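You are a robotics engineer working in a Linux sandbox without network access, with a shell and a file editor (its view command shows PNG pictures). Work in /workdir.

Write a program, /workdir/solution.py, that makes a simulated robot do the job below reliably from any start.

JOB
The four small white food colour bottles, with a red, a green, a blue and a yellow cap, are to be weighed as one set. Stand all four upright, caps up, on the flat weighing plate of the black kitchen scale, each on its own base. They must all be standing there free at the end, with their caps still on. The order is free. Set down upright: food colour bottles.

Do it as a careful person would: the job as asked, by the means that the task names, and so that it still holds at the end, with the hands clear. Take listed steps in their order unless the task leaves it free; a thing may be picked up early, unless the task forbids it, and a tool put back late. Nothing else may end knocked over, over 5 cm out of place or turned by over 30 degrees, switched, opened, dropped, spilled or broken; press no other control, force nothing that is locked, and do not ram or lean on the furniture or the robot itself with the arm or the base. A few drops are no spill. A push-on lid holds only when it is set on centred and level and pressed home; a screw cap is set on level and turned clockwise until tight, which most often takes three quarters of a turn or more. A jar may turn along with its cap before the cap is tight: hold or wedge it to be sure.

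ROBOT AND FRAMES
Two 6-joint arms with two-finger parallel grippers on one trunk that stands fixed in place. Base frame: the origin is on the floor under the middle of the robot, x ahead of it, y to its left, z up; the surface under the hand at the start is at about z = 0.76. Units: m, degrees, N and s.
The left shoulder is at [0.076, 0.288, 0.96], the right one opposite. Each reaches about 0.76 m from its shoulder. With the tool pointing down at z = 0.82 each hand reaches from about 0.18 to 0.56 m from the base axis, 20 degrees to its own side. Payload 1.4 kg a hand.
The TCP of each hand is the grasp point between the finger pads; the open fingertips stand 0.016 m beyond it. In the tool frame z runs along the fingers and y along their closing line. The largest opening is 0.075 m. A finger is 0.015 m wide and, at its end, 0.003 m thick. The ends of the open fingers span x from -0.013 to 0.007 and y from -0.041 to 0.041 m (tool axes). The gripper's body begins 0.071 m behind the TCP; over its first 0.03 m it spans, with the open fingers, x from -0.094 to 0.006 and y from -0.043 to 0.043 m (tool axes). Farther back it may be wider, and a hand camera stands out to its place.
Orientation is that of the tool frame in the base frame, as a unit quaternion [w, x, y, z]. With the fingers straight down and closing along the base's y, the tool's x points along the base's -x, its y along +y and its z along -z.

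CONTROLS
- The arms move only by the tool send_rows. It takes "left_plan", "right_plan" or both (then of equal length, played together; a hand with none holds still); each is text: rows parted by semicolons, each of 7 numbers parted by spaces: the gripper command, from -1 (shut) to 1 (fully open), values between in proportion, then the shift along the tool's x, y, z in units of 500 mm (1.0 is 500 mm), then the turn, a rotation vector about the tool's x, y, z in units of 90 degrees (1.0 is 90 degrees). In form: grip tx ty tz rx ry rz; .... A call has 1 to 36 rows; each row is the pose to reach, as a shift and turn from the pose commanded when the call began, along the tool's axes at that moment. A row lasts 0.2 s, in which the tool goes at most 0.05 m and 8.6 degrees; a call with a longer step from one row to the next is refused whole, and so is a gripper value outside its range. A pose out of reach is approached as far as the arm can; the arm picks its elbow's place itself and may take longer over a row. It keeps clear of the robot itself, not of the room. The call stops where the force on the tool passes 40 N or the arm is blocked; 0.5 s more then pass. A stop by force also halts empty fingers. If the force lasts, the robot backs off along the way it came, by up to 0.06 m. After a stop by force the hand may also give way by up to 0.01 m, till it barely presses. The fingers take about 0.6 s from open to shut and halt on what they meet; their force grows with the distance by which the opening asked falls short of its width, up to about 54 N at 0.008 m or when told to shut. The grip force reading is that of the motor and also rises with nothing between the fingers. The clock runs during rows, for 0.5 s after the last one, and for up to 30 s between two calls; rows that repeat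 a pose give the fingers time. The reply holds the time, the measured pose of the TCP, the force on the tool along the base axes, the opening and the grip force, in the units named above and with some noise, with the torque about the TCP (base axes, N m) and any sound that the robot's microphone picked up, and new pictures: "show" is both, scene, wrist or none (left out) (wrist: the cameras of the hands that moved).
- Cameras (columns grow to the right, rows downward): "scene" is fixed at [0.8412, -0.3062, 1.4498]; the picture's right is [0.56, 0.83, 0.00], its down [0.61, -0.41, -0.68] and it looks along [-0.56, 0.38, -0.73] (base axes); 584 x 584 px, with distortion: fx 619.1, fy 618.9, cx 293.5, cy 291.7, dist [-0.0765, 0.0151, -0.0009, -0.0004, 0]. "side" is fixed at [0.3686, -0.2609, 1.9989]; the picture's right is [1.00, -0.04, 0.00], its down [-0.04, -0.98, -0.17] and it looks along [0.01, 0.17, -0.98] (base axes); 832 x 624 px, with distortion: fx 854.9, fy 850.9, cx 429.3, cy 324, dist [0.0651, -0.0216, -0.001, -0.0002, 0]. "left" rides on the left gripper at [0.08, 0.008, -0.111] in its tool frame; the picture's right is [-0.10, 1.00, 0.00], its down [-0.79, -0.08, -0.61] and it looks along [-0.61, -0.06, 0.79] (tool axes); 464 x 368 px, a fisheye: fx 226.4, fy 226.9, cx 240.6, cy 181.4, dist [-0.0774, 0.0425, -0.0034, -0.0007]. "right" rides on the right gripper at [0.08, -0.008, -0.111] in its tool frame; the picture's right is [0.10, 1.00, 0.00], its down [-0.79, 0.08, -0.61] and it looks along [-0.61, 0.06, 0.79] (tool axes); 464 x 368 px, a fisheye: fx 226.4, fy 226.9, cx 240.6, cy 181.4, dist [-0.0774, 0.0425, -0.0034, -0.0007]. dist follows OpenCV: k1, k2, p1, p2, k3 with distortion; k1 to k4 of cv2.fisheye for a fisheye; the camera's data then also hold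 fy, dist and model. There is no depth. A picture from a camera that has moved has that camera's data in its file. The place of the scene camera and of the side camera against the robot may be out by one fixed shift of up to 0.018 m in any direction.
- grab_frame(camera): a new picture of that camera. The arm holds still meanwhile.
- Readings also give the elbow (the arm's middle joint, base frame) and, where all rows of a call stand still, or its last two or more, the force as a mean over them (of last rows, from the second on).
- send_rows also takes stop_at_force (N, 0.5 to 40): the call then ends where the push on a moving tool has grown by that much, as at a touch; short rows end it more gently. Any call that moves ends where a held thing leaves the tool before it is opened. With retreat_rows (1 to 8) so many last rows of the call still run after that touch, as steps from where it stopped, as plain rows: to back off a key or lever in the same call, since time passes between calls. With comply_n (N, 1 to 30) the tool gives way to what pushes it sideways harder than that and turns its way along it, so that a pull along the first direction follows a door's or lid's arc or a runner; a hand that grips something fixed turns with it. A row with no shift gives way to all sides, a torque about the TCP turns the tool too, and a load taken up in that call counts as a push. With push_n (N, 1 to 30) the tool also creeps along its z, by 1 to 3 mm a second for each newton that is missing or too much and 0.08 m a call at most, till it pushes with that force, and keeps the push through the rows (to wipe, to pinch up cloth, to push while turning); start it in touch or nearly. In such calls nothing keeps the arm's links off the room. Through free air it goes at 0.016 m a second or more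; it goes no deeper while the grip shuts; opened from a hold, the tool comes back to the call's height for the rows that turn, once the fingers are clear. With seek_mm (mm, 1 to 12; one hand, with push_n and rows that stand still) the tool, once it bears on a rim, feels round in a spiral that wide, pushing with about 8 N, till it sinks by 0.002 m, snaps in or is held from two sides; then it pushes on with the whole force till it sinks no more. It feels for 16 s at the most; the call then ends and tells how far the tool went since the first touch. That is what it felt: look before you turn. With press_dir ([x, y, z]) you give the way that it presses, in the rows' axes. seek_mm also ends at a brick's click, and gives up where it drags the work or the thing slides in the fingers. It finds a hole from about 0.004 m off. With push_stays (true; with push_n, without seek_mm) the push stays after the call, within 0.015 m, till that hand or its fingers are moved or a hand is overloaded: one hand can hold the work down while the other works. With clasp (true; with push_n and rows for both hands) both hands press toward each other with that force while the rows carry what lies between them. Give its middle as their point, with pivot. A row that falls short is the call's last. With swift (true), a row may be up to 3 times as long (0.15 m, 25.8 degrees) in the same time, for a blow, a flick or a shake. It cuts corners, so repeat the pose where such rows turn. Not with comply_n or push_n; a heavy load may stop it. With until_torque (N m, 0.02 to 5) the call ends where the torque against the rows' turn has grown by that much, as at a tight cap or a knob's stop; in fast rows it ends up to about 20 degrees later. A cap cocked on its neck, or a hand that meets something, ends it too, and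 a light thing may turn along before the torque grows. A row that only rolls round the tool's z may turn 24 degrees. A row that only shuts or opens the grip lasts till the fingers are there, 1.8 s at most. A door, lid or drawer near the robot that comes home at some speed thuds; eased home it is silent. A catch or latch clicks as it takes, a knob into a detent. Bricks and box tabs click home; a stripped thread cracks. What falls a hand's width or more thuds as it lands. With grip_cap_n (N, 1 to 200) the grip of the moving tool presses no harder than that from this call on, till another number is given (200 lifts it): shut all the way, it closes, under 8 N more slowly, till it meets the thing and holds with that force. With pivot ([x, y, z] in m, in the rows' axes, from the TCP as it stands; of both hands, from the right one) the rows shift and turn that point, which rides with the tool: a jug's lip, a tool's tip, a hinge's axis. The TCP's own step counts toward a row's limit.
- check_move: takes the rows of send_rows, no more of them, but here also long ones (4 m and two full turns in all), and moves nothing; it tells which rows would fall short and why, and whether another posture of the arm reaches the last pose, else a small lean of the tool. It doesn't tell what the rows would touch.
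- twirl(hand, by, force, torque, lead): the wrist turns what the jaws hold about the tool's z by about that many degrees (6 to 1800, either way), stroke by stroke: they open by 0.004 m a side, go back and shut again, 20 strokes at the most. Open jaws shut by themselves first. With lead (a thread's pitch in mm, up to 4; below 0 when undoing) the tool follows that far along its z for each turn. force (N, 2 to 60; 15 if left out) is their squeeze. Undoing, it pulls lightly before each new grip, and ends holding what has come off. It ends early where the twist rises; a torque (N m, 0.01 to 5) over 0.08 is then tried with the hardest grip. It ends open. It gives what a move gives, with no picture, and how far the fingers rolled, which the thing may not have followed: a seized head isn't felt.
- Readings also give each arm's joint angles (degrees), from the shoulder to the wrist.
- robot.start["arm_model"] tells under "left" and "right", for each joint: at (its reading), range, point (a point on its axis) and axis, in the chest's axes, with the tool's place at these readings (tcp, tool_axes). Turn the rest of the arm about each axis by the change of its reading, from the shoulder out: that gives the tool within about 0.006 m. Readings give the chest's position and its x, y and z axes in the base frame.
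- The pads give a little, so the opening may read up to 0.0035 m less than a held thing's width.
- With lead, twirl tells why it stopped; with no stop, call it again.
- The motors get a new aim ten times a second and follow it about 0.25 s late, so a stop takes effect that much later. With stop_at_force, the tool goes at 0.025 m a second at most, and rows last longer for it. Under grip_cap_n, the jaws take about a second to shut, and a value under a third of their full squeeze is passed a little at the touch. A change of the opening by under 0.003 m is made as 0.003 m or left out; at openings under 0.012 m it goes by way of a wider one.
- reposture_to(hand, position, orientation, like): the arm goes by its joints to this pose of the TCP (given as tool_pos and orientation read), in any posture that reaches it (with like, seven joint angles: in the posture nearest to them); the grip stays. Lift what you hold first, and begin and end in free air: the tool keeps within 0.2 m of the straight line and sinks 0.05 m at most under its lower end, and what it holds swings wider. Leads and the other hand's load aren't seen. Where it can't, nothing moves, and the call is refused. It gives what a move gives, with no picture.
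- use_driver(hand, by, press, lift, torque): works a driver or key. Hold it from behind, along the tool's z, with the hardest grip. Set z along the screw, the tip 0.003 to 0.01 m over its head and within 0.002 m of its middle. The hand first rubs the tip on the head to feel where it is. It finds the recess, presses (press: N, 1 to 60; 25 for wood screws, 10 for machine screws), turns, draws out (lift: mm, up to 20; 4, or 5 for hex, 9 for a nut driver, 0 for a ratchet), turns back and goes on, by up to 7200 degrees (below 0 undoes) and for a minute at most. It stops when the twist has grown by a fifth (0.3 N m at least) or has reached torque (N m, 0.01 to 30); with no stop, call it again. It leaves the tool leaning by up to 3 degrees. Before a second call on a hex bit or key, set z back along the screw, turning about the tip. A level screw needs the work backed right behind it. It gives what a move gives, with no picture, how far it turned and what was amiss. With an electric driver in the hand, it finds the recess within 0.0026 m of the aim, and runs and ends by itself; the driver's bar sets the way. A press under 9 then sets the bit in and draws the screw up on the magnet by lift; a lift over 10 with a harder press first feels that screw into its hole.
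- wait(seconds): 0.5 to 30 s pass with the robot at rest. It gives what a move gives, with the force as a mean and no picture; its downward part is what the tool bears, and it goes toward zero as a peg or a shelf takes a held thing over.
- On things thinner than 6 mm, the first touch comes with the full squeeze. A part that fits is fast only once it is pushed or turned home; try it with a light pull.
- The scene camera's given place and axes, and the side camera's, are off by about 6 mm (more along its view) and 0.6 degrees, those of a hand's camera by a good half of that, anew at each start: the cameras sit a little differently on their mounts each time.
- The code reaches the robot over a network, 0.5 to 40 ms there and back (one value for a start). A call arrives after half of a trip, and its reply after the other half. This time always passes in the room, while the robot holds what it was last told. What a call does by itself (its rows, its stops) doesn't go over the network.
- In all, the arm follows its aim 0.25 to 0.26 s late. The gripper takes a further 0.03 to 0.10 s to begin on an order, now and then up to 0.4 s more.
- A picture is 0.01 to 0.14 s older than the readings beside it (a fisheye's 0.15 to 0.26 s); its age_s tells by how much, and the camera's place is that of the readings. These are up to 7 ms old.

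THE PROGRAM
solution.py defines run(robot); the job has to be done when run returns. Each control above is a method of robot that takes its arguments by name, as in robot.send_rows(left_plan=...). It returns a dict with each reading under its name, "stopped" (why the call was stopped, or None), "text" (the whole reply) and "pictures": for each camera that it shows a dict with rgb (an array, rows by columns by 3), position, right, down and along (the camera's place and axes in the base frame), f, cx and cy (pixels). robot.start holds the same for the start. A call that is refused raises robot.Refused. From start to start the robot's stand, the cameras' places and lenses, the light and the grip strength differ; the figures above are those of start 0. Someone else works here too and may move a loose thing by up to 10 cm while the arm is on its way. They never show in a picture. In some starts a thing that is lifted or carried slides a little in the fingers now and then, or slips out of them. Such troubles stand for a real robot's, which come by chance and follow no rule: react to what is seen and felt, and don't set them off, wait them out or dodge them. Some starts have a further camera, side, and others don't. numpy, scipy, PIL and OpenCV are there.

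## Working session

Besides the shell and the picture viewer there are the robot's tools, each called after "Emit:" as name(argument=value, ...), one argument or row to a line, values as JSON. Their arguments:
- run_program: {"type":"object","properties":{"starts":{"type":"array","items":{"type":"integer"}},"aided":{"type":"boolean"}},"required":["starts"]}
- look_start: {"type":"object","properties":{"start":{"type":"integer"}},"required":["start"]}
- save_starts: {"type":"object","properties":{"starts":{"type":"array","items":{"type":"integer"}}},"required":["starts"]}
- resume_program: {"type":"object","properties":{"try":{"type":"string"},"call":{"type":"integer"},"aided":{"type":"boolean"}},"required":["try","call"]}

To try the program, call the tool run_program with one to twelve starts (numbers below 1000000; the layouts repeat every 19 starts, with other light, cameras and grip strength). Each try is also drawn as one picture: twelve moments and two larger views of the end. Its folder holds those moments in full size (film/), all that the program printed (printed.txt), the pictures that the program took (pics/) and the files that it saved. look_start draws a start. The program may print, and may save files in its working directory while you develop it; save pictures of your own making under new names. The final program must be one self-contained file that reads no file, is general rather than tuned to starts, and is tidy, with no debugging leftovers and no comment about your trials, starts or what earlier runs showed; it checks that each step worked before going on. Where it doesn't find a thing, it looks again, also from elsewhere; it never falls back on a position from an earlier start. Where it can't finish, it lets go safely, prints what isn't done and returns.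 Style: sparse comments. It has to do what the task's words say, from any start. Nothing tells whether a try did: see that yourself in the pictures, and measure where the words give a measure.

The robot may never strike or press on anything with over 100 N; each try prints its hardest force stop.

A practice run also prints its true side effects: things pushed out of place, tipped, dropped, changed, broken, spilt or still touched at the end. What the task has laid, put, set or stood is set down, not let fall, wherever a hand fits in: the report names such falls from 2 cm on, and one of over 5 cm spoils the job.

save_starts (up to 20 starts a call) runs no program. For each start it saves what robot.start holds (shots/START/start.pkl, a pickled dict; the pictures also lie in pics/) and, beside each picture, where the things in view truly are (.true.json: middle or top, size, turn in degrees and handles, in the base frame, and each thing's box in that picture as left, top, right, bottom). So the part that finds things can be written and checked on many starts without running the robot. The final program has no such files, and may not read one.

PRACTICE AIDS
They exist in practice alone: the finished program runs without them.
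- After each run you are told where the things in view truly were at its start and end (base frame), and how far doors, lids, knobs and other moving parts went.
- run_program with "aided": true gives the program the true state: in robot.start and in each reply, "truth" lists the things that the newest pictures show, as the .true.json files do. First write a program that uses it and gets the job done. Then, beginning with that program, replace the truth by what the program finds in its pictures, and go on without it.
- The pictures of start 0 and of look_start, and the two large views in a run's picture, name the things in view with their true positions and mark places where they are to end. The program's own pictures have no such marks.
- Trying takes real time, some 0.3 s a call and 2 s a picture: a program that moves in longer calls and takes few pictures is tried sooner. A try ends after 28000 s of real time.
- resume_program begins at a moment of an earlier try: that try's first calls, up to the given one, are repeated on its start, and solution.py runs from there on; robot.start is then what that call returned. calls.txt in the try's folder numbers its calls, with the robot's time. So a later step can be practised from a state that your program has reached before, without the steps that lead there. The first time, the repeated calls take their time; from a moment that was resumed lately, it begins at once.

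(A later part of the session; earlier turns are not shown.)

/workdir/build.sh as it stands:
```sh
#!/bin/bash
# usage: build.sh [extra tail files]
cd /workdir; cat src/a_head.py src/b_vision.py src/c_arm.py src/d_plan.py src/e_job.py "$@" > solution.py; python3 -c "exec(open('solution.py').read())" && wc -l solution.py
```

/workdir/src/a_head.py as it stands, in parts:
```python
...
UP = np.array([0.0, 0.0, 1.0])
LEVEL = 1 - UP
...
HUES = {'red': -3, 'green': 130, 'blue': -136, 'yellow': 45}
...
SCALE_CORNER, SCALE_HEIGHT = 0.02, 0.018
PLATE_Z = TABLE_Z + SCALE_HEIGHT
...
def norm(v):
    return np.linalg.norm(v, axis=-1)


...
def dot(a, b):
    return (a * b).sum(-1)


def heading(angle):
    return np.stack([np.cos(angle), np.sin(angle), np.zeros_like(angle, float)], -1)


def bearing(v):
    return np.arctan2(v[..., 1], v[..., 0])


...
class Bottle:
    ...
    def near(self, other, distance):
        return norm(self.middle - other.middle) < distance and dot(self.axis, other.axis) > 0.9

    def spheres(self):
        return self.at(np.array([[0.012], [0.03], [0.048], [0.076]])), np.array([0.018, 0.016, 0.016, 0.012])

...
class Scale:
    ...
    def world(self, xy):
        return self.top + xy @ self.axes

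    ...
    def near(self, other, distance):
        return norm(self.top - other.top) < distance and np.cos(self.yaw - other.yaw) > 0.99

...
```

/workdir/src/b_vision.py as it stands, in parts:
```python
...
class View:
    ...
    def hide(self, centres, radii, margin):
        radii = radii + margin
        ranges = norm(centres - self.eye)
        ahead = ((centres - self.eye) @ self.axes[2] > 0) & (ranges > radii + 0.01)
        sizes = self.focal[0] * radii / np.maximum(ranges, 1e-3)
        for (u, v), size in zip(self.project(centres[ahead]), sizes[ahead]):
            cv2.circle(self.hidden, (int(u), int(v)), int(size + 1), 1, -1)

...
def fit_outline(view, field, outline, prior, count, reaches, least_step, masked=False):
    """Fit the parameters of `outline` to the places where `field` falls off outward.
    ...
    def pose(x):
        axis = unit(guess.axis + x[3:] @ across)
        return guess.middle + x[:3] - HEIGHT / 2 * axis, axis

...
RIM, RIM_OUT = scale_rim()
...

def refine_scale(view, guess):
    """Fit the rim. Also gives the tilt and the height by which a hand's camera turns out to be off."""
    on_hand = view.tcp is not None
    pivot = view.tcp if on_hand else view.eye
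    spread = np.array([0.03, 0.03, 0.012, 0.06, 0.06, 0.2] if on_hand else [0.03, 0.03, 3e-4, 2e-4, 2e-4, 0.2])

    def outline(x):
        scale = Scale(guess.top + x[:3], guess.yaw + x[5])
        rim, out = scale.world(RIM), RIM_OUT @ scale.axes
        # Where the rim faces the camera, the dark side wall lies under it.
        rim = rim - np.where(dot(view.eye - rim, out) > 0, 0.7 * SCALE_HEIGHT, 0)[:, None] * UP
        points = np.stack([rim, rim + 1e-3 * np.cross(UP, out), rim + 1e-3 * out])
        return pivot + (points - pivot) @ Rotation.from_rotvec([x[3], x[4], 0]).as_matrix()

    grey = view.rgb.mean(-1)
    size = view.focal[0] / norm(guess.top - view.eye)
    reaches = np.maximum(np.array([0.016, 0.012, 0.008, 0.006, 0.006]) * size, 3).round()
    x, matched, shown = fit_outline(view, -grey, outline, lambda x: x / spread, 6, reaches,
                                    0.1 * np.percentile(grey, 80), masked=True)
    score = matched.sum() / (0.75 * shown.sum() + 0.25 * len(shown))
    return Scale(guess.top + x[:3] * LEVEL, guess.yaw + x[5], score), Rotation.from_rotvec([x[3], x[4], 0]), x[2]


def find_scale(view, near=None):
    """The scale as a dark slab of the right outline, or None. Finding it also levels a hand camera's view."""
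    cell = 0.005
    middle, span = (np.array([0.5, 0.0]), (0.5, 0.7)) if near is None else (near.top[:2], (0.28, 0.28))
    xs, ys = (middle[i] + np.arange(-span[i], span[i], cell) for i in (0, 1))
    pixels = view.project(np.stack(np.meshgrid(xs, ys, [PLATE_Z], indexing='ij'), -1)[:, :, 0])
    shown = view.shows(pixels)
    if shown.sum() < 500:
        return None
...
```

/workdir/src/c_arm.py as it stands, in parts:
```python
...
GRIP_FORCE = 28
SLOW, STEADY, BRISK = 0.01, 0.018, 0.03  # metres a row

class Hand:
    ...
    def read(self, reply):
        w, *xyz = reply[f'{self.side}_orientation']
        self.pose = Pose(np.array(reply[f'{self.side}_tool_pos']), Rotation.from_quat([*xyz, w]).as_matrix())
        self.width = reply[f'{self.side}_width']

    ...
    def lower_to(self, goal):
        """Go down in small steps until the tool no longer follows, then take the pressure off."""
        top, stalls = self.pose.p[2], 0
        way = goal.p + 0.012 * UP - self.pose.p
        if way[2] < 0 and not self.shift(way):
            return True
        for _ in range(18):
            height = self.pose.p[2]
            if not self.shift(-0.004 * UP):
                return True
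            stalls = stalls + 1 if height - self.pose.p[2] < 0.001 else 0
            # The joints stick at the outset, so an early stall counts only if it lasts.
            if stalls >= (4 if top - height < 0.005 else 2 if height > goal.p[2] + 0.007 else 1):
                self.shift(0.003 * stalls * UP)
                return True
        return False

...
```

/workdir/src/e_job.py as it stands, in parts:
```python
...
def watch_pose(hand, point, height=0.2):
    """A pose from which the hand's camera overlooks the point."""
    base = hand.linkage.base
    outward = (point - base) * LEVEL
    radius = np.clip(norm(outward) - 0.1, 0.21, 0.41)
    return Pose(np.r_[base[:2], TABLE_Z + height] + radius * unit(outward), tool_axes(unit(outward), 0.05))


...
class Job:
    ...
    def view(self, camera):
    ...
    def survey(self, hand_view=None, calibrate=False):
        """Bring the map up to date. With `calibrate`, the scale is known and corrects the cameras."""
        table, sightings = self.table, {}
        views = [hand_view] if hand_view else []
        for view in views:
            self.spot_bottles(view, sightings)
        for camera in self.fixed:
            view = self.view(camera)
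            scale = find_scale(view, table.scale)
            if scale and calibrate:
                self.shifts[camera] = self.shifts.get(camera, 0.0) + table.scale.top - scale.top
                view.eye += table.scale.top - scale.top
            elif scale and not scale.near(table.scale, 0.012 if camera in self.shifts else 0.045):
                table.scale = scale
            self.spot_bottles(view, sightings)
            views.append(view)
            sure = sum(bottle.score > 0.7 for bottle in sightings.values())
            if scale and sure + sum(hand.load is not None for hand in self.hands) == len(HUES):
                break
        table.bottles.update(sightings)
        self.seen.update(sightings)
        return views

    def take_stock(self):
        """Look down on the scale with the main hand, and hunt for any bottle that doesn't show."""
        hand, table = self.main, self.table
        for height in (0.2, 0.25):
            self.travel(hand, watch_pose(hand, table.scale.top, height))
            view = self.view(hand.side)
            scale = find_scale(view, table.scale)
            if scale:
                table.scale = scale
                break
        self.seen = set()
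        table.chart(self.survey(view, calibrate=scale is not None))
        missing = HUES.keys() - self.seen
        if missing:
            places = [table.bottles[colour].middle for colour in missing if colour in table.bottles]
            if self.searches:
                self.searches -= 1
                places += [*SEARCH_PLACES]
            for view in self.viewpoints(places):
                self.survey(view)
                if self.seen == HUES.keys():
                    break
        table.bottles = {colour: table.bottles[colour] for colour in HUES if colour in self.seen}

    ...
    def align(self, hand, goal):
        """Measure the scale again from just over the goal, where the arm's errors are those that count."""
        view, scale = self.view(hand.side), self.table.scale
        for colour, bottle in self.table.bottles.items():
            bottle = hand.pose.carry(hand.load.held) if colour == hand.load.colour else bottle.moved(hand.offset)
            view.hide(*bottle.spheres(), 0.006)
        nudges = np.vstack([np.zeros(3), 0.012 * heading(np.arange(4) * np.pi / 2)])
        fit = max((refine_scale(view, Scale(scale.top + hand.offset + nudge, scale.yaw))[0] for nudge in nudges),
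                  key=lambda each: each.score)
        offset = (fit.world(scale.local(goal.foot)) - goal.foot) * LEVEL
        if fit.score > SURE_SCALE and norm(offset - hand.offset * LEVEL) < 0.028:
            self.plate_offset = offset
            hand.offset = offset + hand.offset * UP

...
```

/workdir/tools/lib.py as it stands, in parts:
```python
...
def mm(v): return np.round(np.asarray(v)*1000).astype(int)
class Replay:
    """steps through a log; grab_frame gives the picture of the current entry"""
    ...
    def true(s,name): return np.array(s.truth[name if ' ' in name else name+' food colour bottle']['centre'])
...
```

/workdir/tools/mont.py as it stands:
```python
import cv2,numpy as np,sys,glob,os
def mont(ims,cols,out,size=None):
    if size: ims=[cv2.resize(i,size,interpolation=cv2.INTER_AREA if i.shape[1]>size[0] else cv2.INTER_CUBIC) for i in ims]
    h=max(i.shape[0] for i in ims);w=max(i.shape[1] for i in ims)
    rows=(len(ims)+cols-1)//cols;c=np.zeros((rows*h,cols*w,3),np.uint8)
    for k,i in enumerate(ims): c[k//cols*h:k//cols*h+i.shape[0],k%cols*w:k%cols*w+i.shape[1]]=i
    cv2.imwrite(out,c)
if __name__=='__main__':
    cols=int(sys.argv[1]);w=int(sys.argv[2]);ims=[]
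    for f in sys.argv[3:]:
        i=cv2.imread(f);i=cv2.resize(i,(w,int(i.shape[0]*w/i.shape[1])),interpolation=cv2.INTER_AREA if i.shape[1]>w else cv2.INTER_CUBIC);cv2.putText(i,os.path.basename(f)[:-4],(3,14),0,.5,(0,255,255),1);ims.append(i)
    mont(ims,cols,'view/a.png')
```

View /workdir/view/a.png

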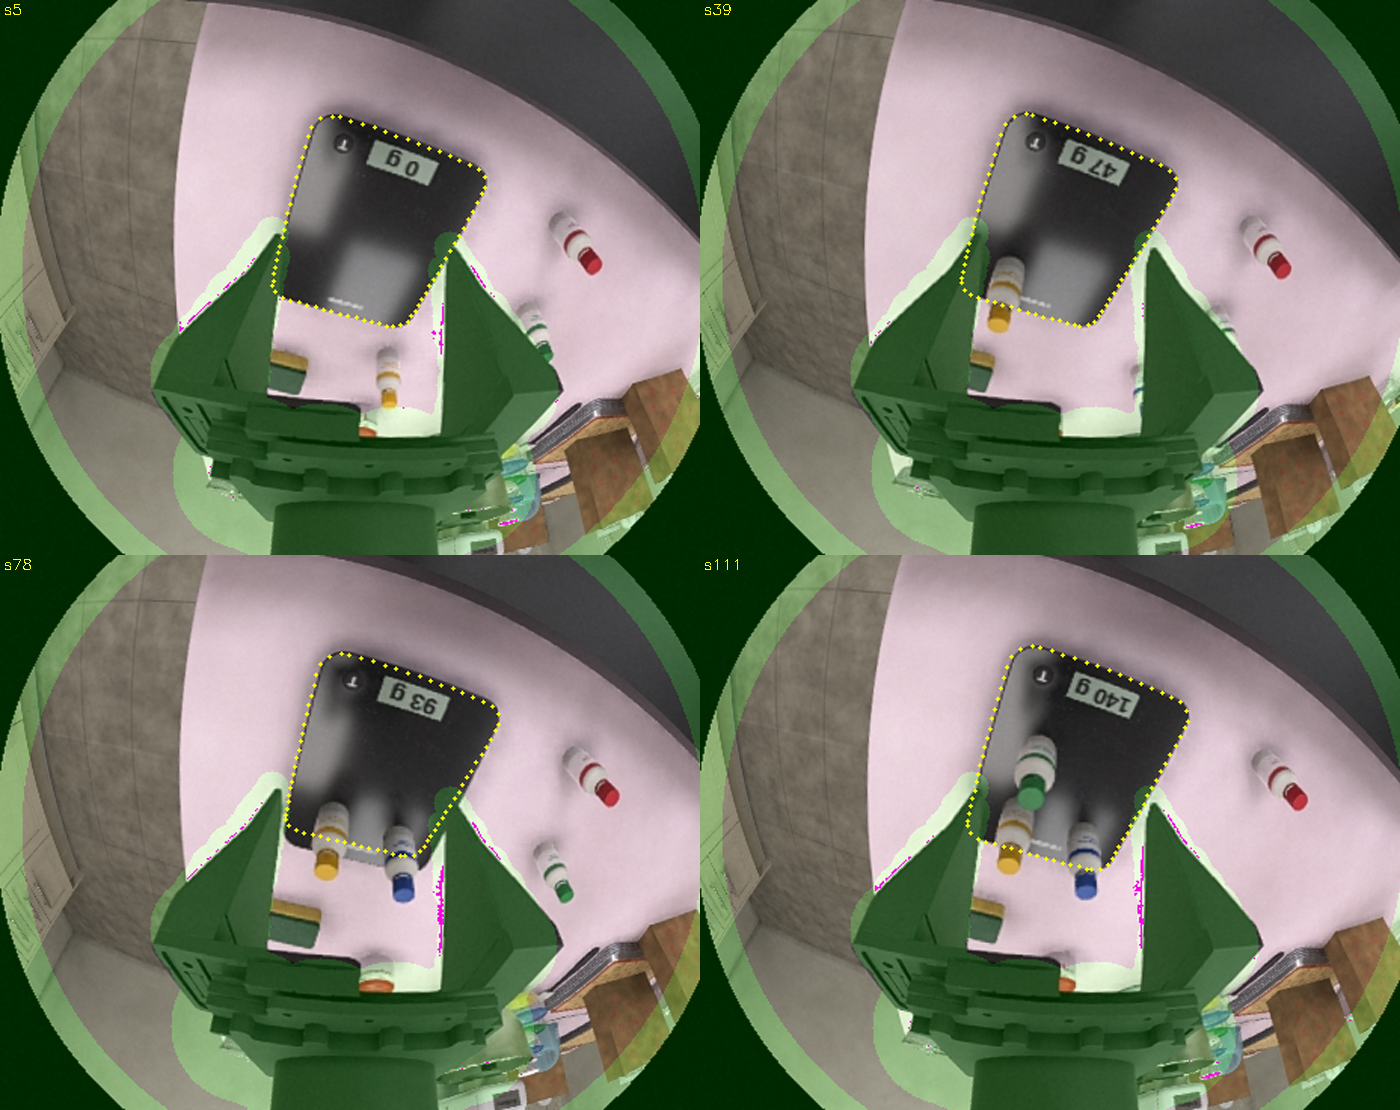

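```bash
cd /workdir && python3 - <<'E'
import re
p='src/b_vision.py';s=open(p).read()
old=s[s.index("def refine_scale(view, guess):"):s.index("def find_scale(")]
new='''def refine_scale(view, guess):
    """Fit the rim. Also gives the tilt and the height by which a hand's camera turns out to be off."""
    on_hand = view.tcp is not None
    pivot = view.tcp if on_hand else view.eye
    spread = np.array([0.03, 0.03, 0.012, 0.06, 0.06, 0.2] if on_hand else [0.03, 0.03, 3e-4, 2e-4, 2e-4, 0.2])
    size = view.focal[0] / norm(guess.top - view.eye)
    reaches = np.maximum(np.array([0.016, 0.012, 0.008, 0.006, 0.006]) * size, 3).round()
    # Wipe out the lettering, and let the step up to the table outweigh reflections in the glass.
    grey = ndimage.grey_opening(view.rgb.mean(-1), 2 * int(0.004 * size) + 1)
    darkness = -np.minimum(grey / np.percentile(grey[view.hidden == 0], 80), 1) ** 2

    def fit(top):
        def outline(x):
            scale = Scale(top + x[:3], guess.yaw + x[5])
            rim, out = scale.world(RIM), RIM_OUT @ scale.axes
            # Where the rim faces the camera, the dark side wall lies under it.
            rim = rim - np.where(dot(view.eye - rim, out) > 0, 0.7 * SCALE_HEIGHT, 0)[:, None] * UP
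            points = np.stack([rim, rim + 1e-3 * np.cross(UP, out), rim + 1e-3 * out])
            return pivot + (points - pivot) @ Rotation.from_rotvec([x[3], x[4], 0]).as_matrix()

        x, matched, shown = fit_outline(view, darkness, outline, lambda x: x / spread, 6, reaches, 0.1, masked=True)
        score = matched.sum() / (0.75 * shown.sum() + 0.25 * len(shown))
        return Scale(top + x[:3] * LEVEL, guess.yaw + x[5], score), Rotation.from_rotvec([x[3], x[4], 0]), x[2]

    nudges = np.vstack([np.zeros(3), 0.012 * guess.axes, -0.012 * guess.axes])[:5 if on_hand else 1]
    return max(map(fit, guess.top + nudges), key=lambda result: result[0].score)


'''
open('src/b_vision_old.txt','w').write(old)
open(p,'w').write(s.replace(old,new))
E
cat > tools/ts2.py <<'E'
from lib import *
new_refine=refine_scale
exec(open('src/b_vision_old.txt').read());old_refine=refine_scale
for run in sys.argv[1:]:
    R=Replay(run);rows={'old':[],'new':[],'newhide':[],'sc_old':[],'sc_new':[]}
    for s in R:
        h=s.job.hands[1]
        if 'kitchen scale' not in s.truth: continue
        sc=Scale(np.r_[s.true('kitchen scale')[:2],PLATE_Z],0.)
        if s.cam=='right' and h.width>.07 and norm(h.pose.p-watch_pose(h,sc.top).p)<.04 and h.pose.R[2,2]<-.99:
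            for k,f in(('old',old_refine),('new',new_refine),('newhide',new_refine)):
                refine_scale=f;v=s.job.view('right')
                if k=='newhide':
                    for c in HUES: v.hide(*Bottle(s.true(c)-.041*UP,UP).spheres(),.01)
                r=find_scale(v,sc);rows[k].append('none' if r is None else f'{mm(r.top-sc.top)[:2]}{r.score:.2f}')
        if s.cam=='scene' and s.n%4==0:
            for k,f in(('sc_old',old_refine),('sc_new',new_refine)):
                refine_scale=f;r=find_scale(s.job.view('scene'),sc);rows[k].append('none' if r is None else f'{mm(r.top-sc.top)[:2]}{r.score:.2f}')
    print(run)
    for k,v in rows.items(): print(f'  {k:8}',' '.join(v))
E
for r in 0 1 3 7 8 9; do python3 tools/ts2.py 008_start$r > /tmp/o$r & done; wait; cat /tmp/o[013789]
```

```text
008_start0
  old      [  4 -12]0.97 [  5 -17]0.95 [  5 -17]0.90 [  4 -18]0.92 [  5 -19]0.87
  new      [  4 -12]0.97 [  5 -17]0.95 [  5 -17]0.90 [  4 -18]0.92 [  5 -19]0.87
  newhide  [  4 -12]0.97 [  5 -16]0.92 [  5 -17]0.88 [  4 -16]0.87 [  3 -19]0.82
  sc_old   [8 8]0.75 [11  8]0.83 [8 8]0.99
  sc_new   [8 8]0.75 [11  8]0.83 [8 8]0.99
008_start1
  old      [6 6]0.93 [4 7]0.88 [22 -8]0.81 [4 4]0.82 [4 7]0.82 [4 4]0.82
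  new      [6 6]0.93 [4 7]0.88 [22 -8]0.81 [4 4]0.82 [4 7]0.82 [4 4]0.82
  newhide  [5 5]0.91 [4 8]0.90 [5 8]0.85 [4 6]0.87 [ 3 10]0.85 [4 4]0.85
  sc_old   [ 3 -6]0.93 [ 4 -5]0.85 [ 3 -8]0.92 [ 2 -7]0.91 [ 3 -5]0.82 [ 2 -6]0.81
  sc_new   [ 3 -6]0.93 [ 4 -5]0.85 [ 3 -8]0.92 [ 2 -7]0.91 [ 3 -5]0.82 [ 2 -6]0.81
008_start3
  old      [ 2 -8]0.97 [ 4 -7]0.89 [  3 -12]0.84 [  4 -10]0.83 [  4 -14]0.82
  new      [ 2 -8]0.97 [ 4 -7]0.89 [  3 -12]0.84 [  4 -10]0.83 [  4 -14]0.82
  newhide  [ 2 -8]0.97 [ 4 -6]0.90 [ 3 -9]0.86 [ 4 -4]0.87 [ 4 -8]0.82
  sc_old   [-15  25]0.73 [-16  24]0.88 [-16  24]0.83 [-17  16]0.70 [-16  23]0.91 [-16  24]0.84
  sc_new   [-15  25]0.73 [-16  24]0.88 [-16  24]0.83 [-17  16]0.70 [-16  23]0.91 [-16  24]0.84
008_start7
  old      [3 8]0.92 [ 3 10]0.88 [3 5]0.83 [3 7]0.82 [ 3 11]0.80 [3 4]0.85
  new      [3 8]0.92 [ 3 10]0.88 [3 5]0.83 [3 7]0.82 [ 3 11]0.80 [3 4]0.85
  newhide  [4 9]0.92 [ 3 11]0.89 [3 5]0.88 [2 8]0.86 [3 9]0.84 [3 4]0.88
  sc_old   [1 1]0.72 [-1 -2]0.99 [-2  0]0.87 [-1  0]0.92 [-3  1]0.78 [-1  0]0.92
  sc_new   [1 1]0.72 [-1 -2]0.99 [-2  0]0.87 [-1  0]0.92 [-3  1]0.78 [-1  0]0.92
008_start8
  old      [15 -3]0.90 [15 -2]0.87 [15  0]0.87 [14 -5]0.81 [15 -5]0.74
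  new      [15 -3]0.90 [15 -2]0.87 [15  0]0.87 [14 -5]0.81 [15 -5]0.74
  newhide  [15 -3]0.90 [15 -1]0.89 [15  0]0.89 [15 -4]0.82 [16  2]0.81
  sc_old   [ 3 13]0.79 [ 1 12]0.65 [ 1 13]0.77 [ 2 13]0.73
  sc_new   [ 3 13]0.79 [ 1 12]0.65 [ 1 13]0.77 [ 2 13]0.73
008_start9
  old      [ 7 -6]0.94 [ 8 -7]0.90 [ 8 -7]0.81 [ 7 -6]0.83 [ 8 -7]0.80
  new      [ 7 -6]0.94 [ 8 -7]0.90 [ 8 -7]0.81 [ 7 -6]0.83 [ 8 -7]0.80
  newhide  [ 7 -6]0.94 [ 8 -6]0.92 [ 8 -6]0.87 [ 7 -4]0.87 [ 8 -4]0.81
  sc_old   none [-7  5]0.75 [-11   7]0.74
  sc_new   none [-7  5]0.75 [-11   7]0.74
```

```bash
cd /workdir && rm src/b_vision_old.txt && for d in runs/008*; do grep -E " touch " $d/debug.txt | sed -E 's/.*off (\[[^]]*\]).*/\1/' | tr '\n' ' '; echo; done
python3 - <<'E'
import sys;sys.path.insert(0,'tools')
from lib import *
for run in('008_start0','008_start3'):
  R=Replay(run);L=open(R.dir+'/debug.txt').read().split('\n')
  al=[int(l.split()[0]) for l in L if ' align ' in l];to=[int(l.split()[0]) for l in L if ' touch ' in l]
  for a,t in zip(al,to):
    P=[np.array(e[3]['right_tool_pos']) for e in R.log if a-4<=e[0]<=t+1 and 'right_tool_pos' in e[3]]
    print(run,' '.join(str(mm(p-P[-2])) for p in P))
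E
```

```text
[ 8  2 -3] [ 5  3 -2] [ 1  0 -5] [ 4  1 -3] 
[ 3  0 -2] [ 9  3 -2] [3 4 0] [ 8  3 -4] [ 3  2 -3] 
[11  3 -3] [4 3 0] [ 4  0 -5] [ 5  2 -2] 
[ 2 -1 -1] [ 6  4 -1] [ 3  0 -2] [ 1  3 -1] [6 1 0] 
[9 1 0] [10  2  0] [ 7  2 -2] [ 8  4 -1] 
[ 7  1 -1] [ 3  3 -1] [ 3  1 -1] [ 7  4 -1] 
008_start0 [ -5 -16  23] [-8 -3 24] [-6 -2 24] [-7 -2 20] [-5 -2 17] [-5 -1 13] [-5 -1  9] [-6 -1  5] [-5 -1  2] [-4 -1  0] [0 0 0] [0 0 0] [-1  0  0]
008_start0 [-4  2 21] [-5 -4 21] [-1 -2 23] [-1 -2 21] [-2 -2 16] [-2 -2 12] [-2 -2  8] [-2 -2  4] [-2 -2  0] [ 0 -1  0] [0 0 0] [ 0 -1  0]
008_start0 [-2  4 29] [-1  0 29] [-2 -1 24] [-2 -2 20] [-3 -1 16] [-2 -1 12] [-2 -1  8] [-2 -1  4] [-2 -1  0] [0 0 0] [0 0 0] [0 0 0]
008_start0 [-5 -3 26] [-5 -3 25] [-1 -1 25] [-1 -1 20] [ 0  0 17] [-1 -1 12] [-1 -1  8] [-1 -1  4] [-1 -1  0] [0 0 0] [0 0 0] [ 0  0 -1]
008_start3 [-13 -16  23] [-15  -5  24] [-9 -3 20] [-8 -2 16] [-7 -2 13] [-7 -2  8] [-5 -1  6] [-5 -1  3] [-3 -1  0] [0 0 0] [0 0 0] [0 0 0]
008_start3 [-1 -5 19] [-4 -4 18] [-2 -2 18] [-2 -2 17] [-2 -1 16] [-2 -1 11] [-2 -1  8] [-2 -1  3] [-2  0  0] [0 0 0] [0 0 0] [0 0 0]
008_start3 [-6  7 27] [-7  0 27] [-1  0 24] [ 1  1 22] [ 0  0 17] [ 0  0 13] [0 1 9] [-1  0  5] [0 0 1] [0 0 0] [0 0 0] [0 0 0] [ 2  0 -2]
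008_start3 [-2 -2 24] [-6 -3 23] [-4 -1 21] [-3 -1 19] [-3 -1 17] [-3 -1 13] [-4 -1  9] [-3 -1  5] [-4 -1  1] [-3 -1  0] [0 0 0] [0 0 0] [0 0 0]
```

```bash
cd /workdir && python3 - <<'E'
def sub(p,a,b):
    s=open(p).read();assert s.count(a)==1,(p,a,s.count(a));open(p,'w').write(s.replace(a,b))
e='src/e_job.py'
sub(e,'''        """Bring the map up to date. With `calibrate`, the scale is known and corrects the cameras."""''','''        """Bring the map up to date. With `calibrate`, the scale is known and corrects each camera once."""''')
sub(e,'''            if scale and calibrate:
                self.shifts[camera] = self.shifts.get(camera, 0.0) + table.scale.top - scale.top
                view.eye += table.scale.top - scale.top
''','''            if scale and calibrate and camera not in self.shifts:
                self.shifts[camera] = table.scale.top - scale.top
                view.eye += self.shifts[camera]
''')
sub(e,'''            view = self.view(hand.side)
            scale = find_scale(view, table.scale)
            if scale:
                table.scale = scale
                break
''','''            view = self.view(hand.side)
            for bottle in table.bottles.values():
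                view.hide(*bottle.spheres(), 0.01)
            scale = find_scale(view, table.scale)
            if scale:
                if not (self.shifts and scale.near(table.scale, 0.015)):
                    table.scale = scale
                view.eye += table.scale.top - scale.top
                break
''')
sub(e,'''        nudges = np.vstack([np.zeros(3), 0.012 * heading(np.arange(4) * np.pi / 2)])
        fit = max((refine_scale(view, Scale(scale.top + hand.offset + nudge, scale.yaw))[0] for nudge in nudges),
                  key=lambda each: each.score)
''','''        fit = refine_scale(view, Scale(scale.top + hand.offset, scale.yaw))[0]
''')
c='src/c_arm.py'
sub(c,'''        way = goal.p + 0.012 * UP - self.pose.p
''','''        way = goal.p + 0.012 * UP - CREEP * heading(bearing(goal.p - self.linkage.base)) - self.pose.p
''')
sub(c,'''SLOW, STEADY''','''CREEP = 0.004  # the soft arm gives way outward as it comes to bear on something
SLOW, STEADY''')
E
./build.sh tools/tail.py
```

```text
1419 solution.py
```

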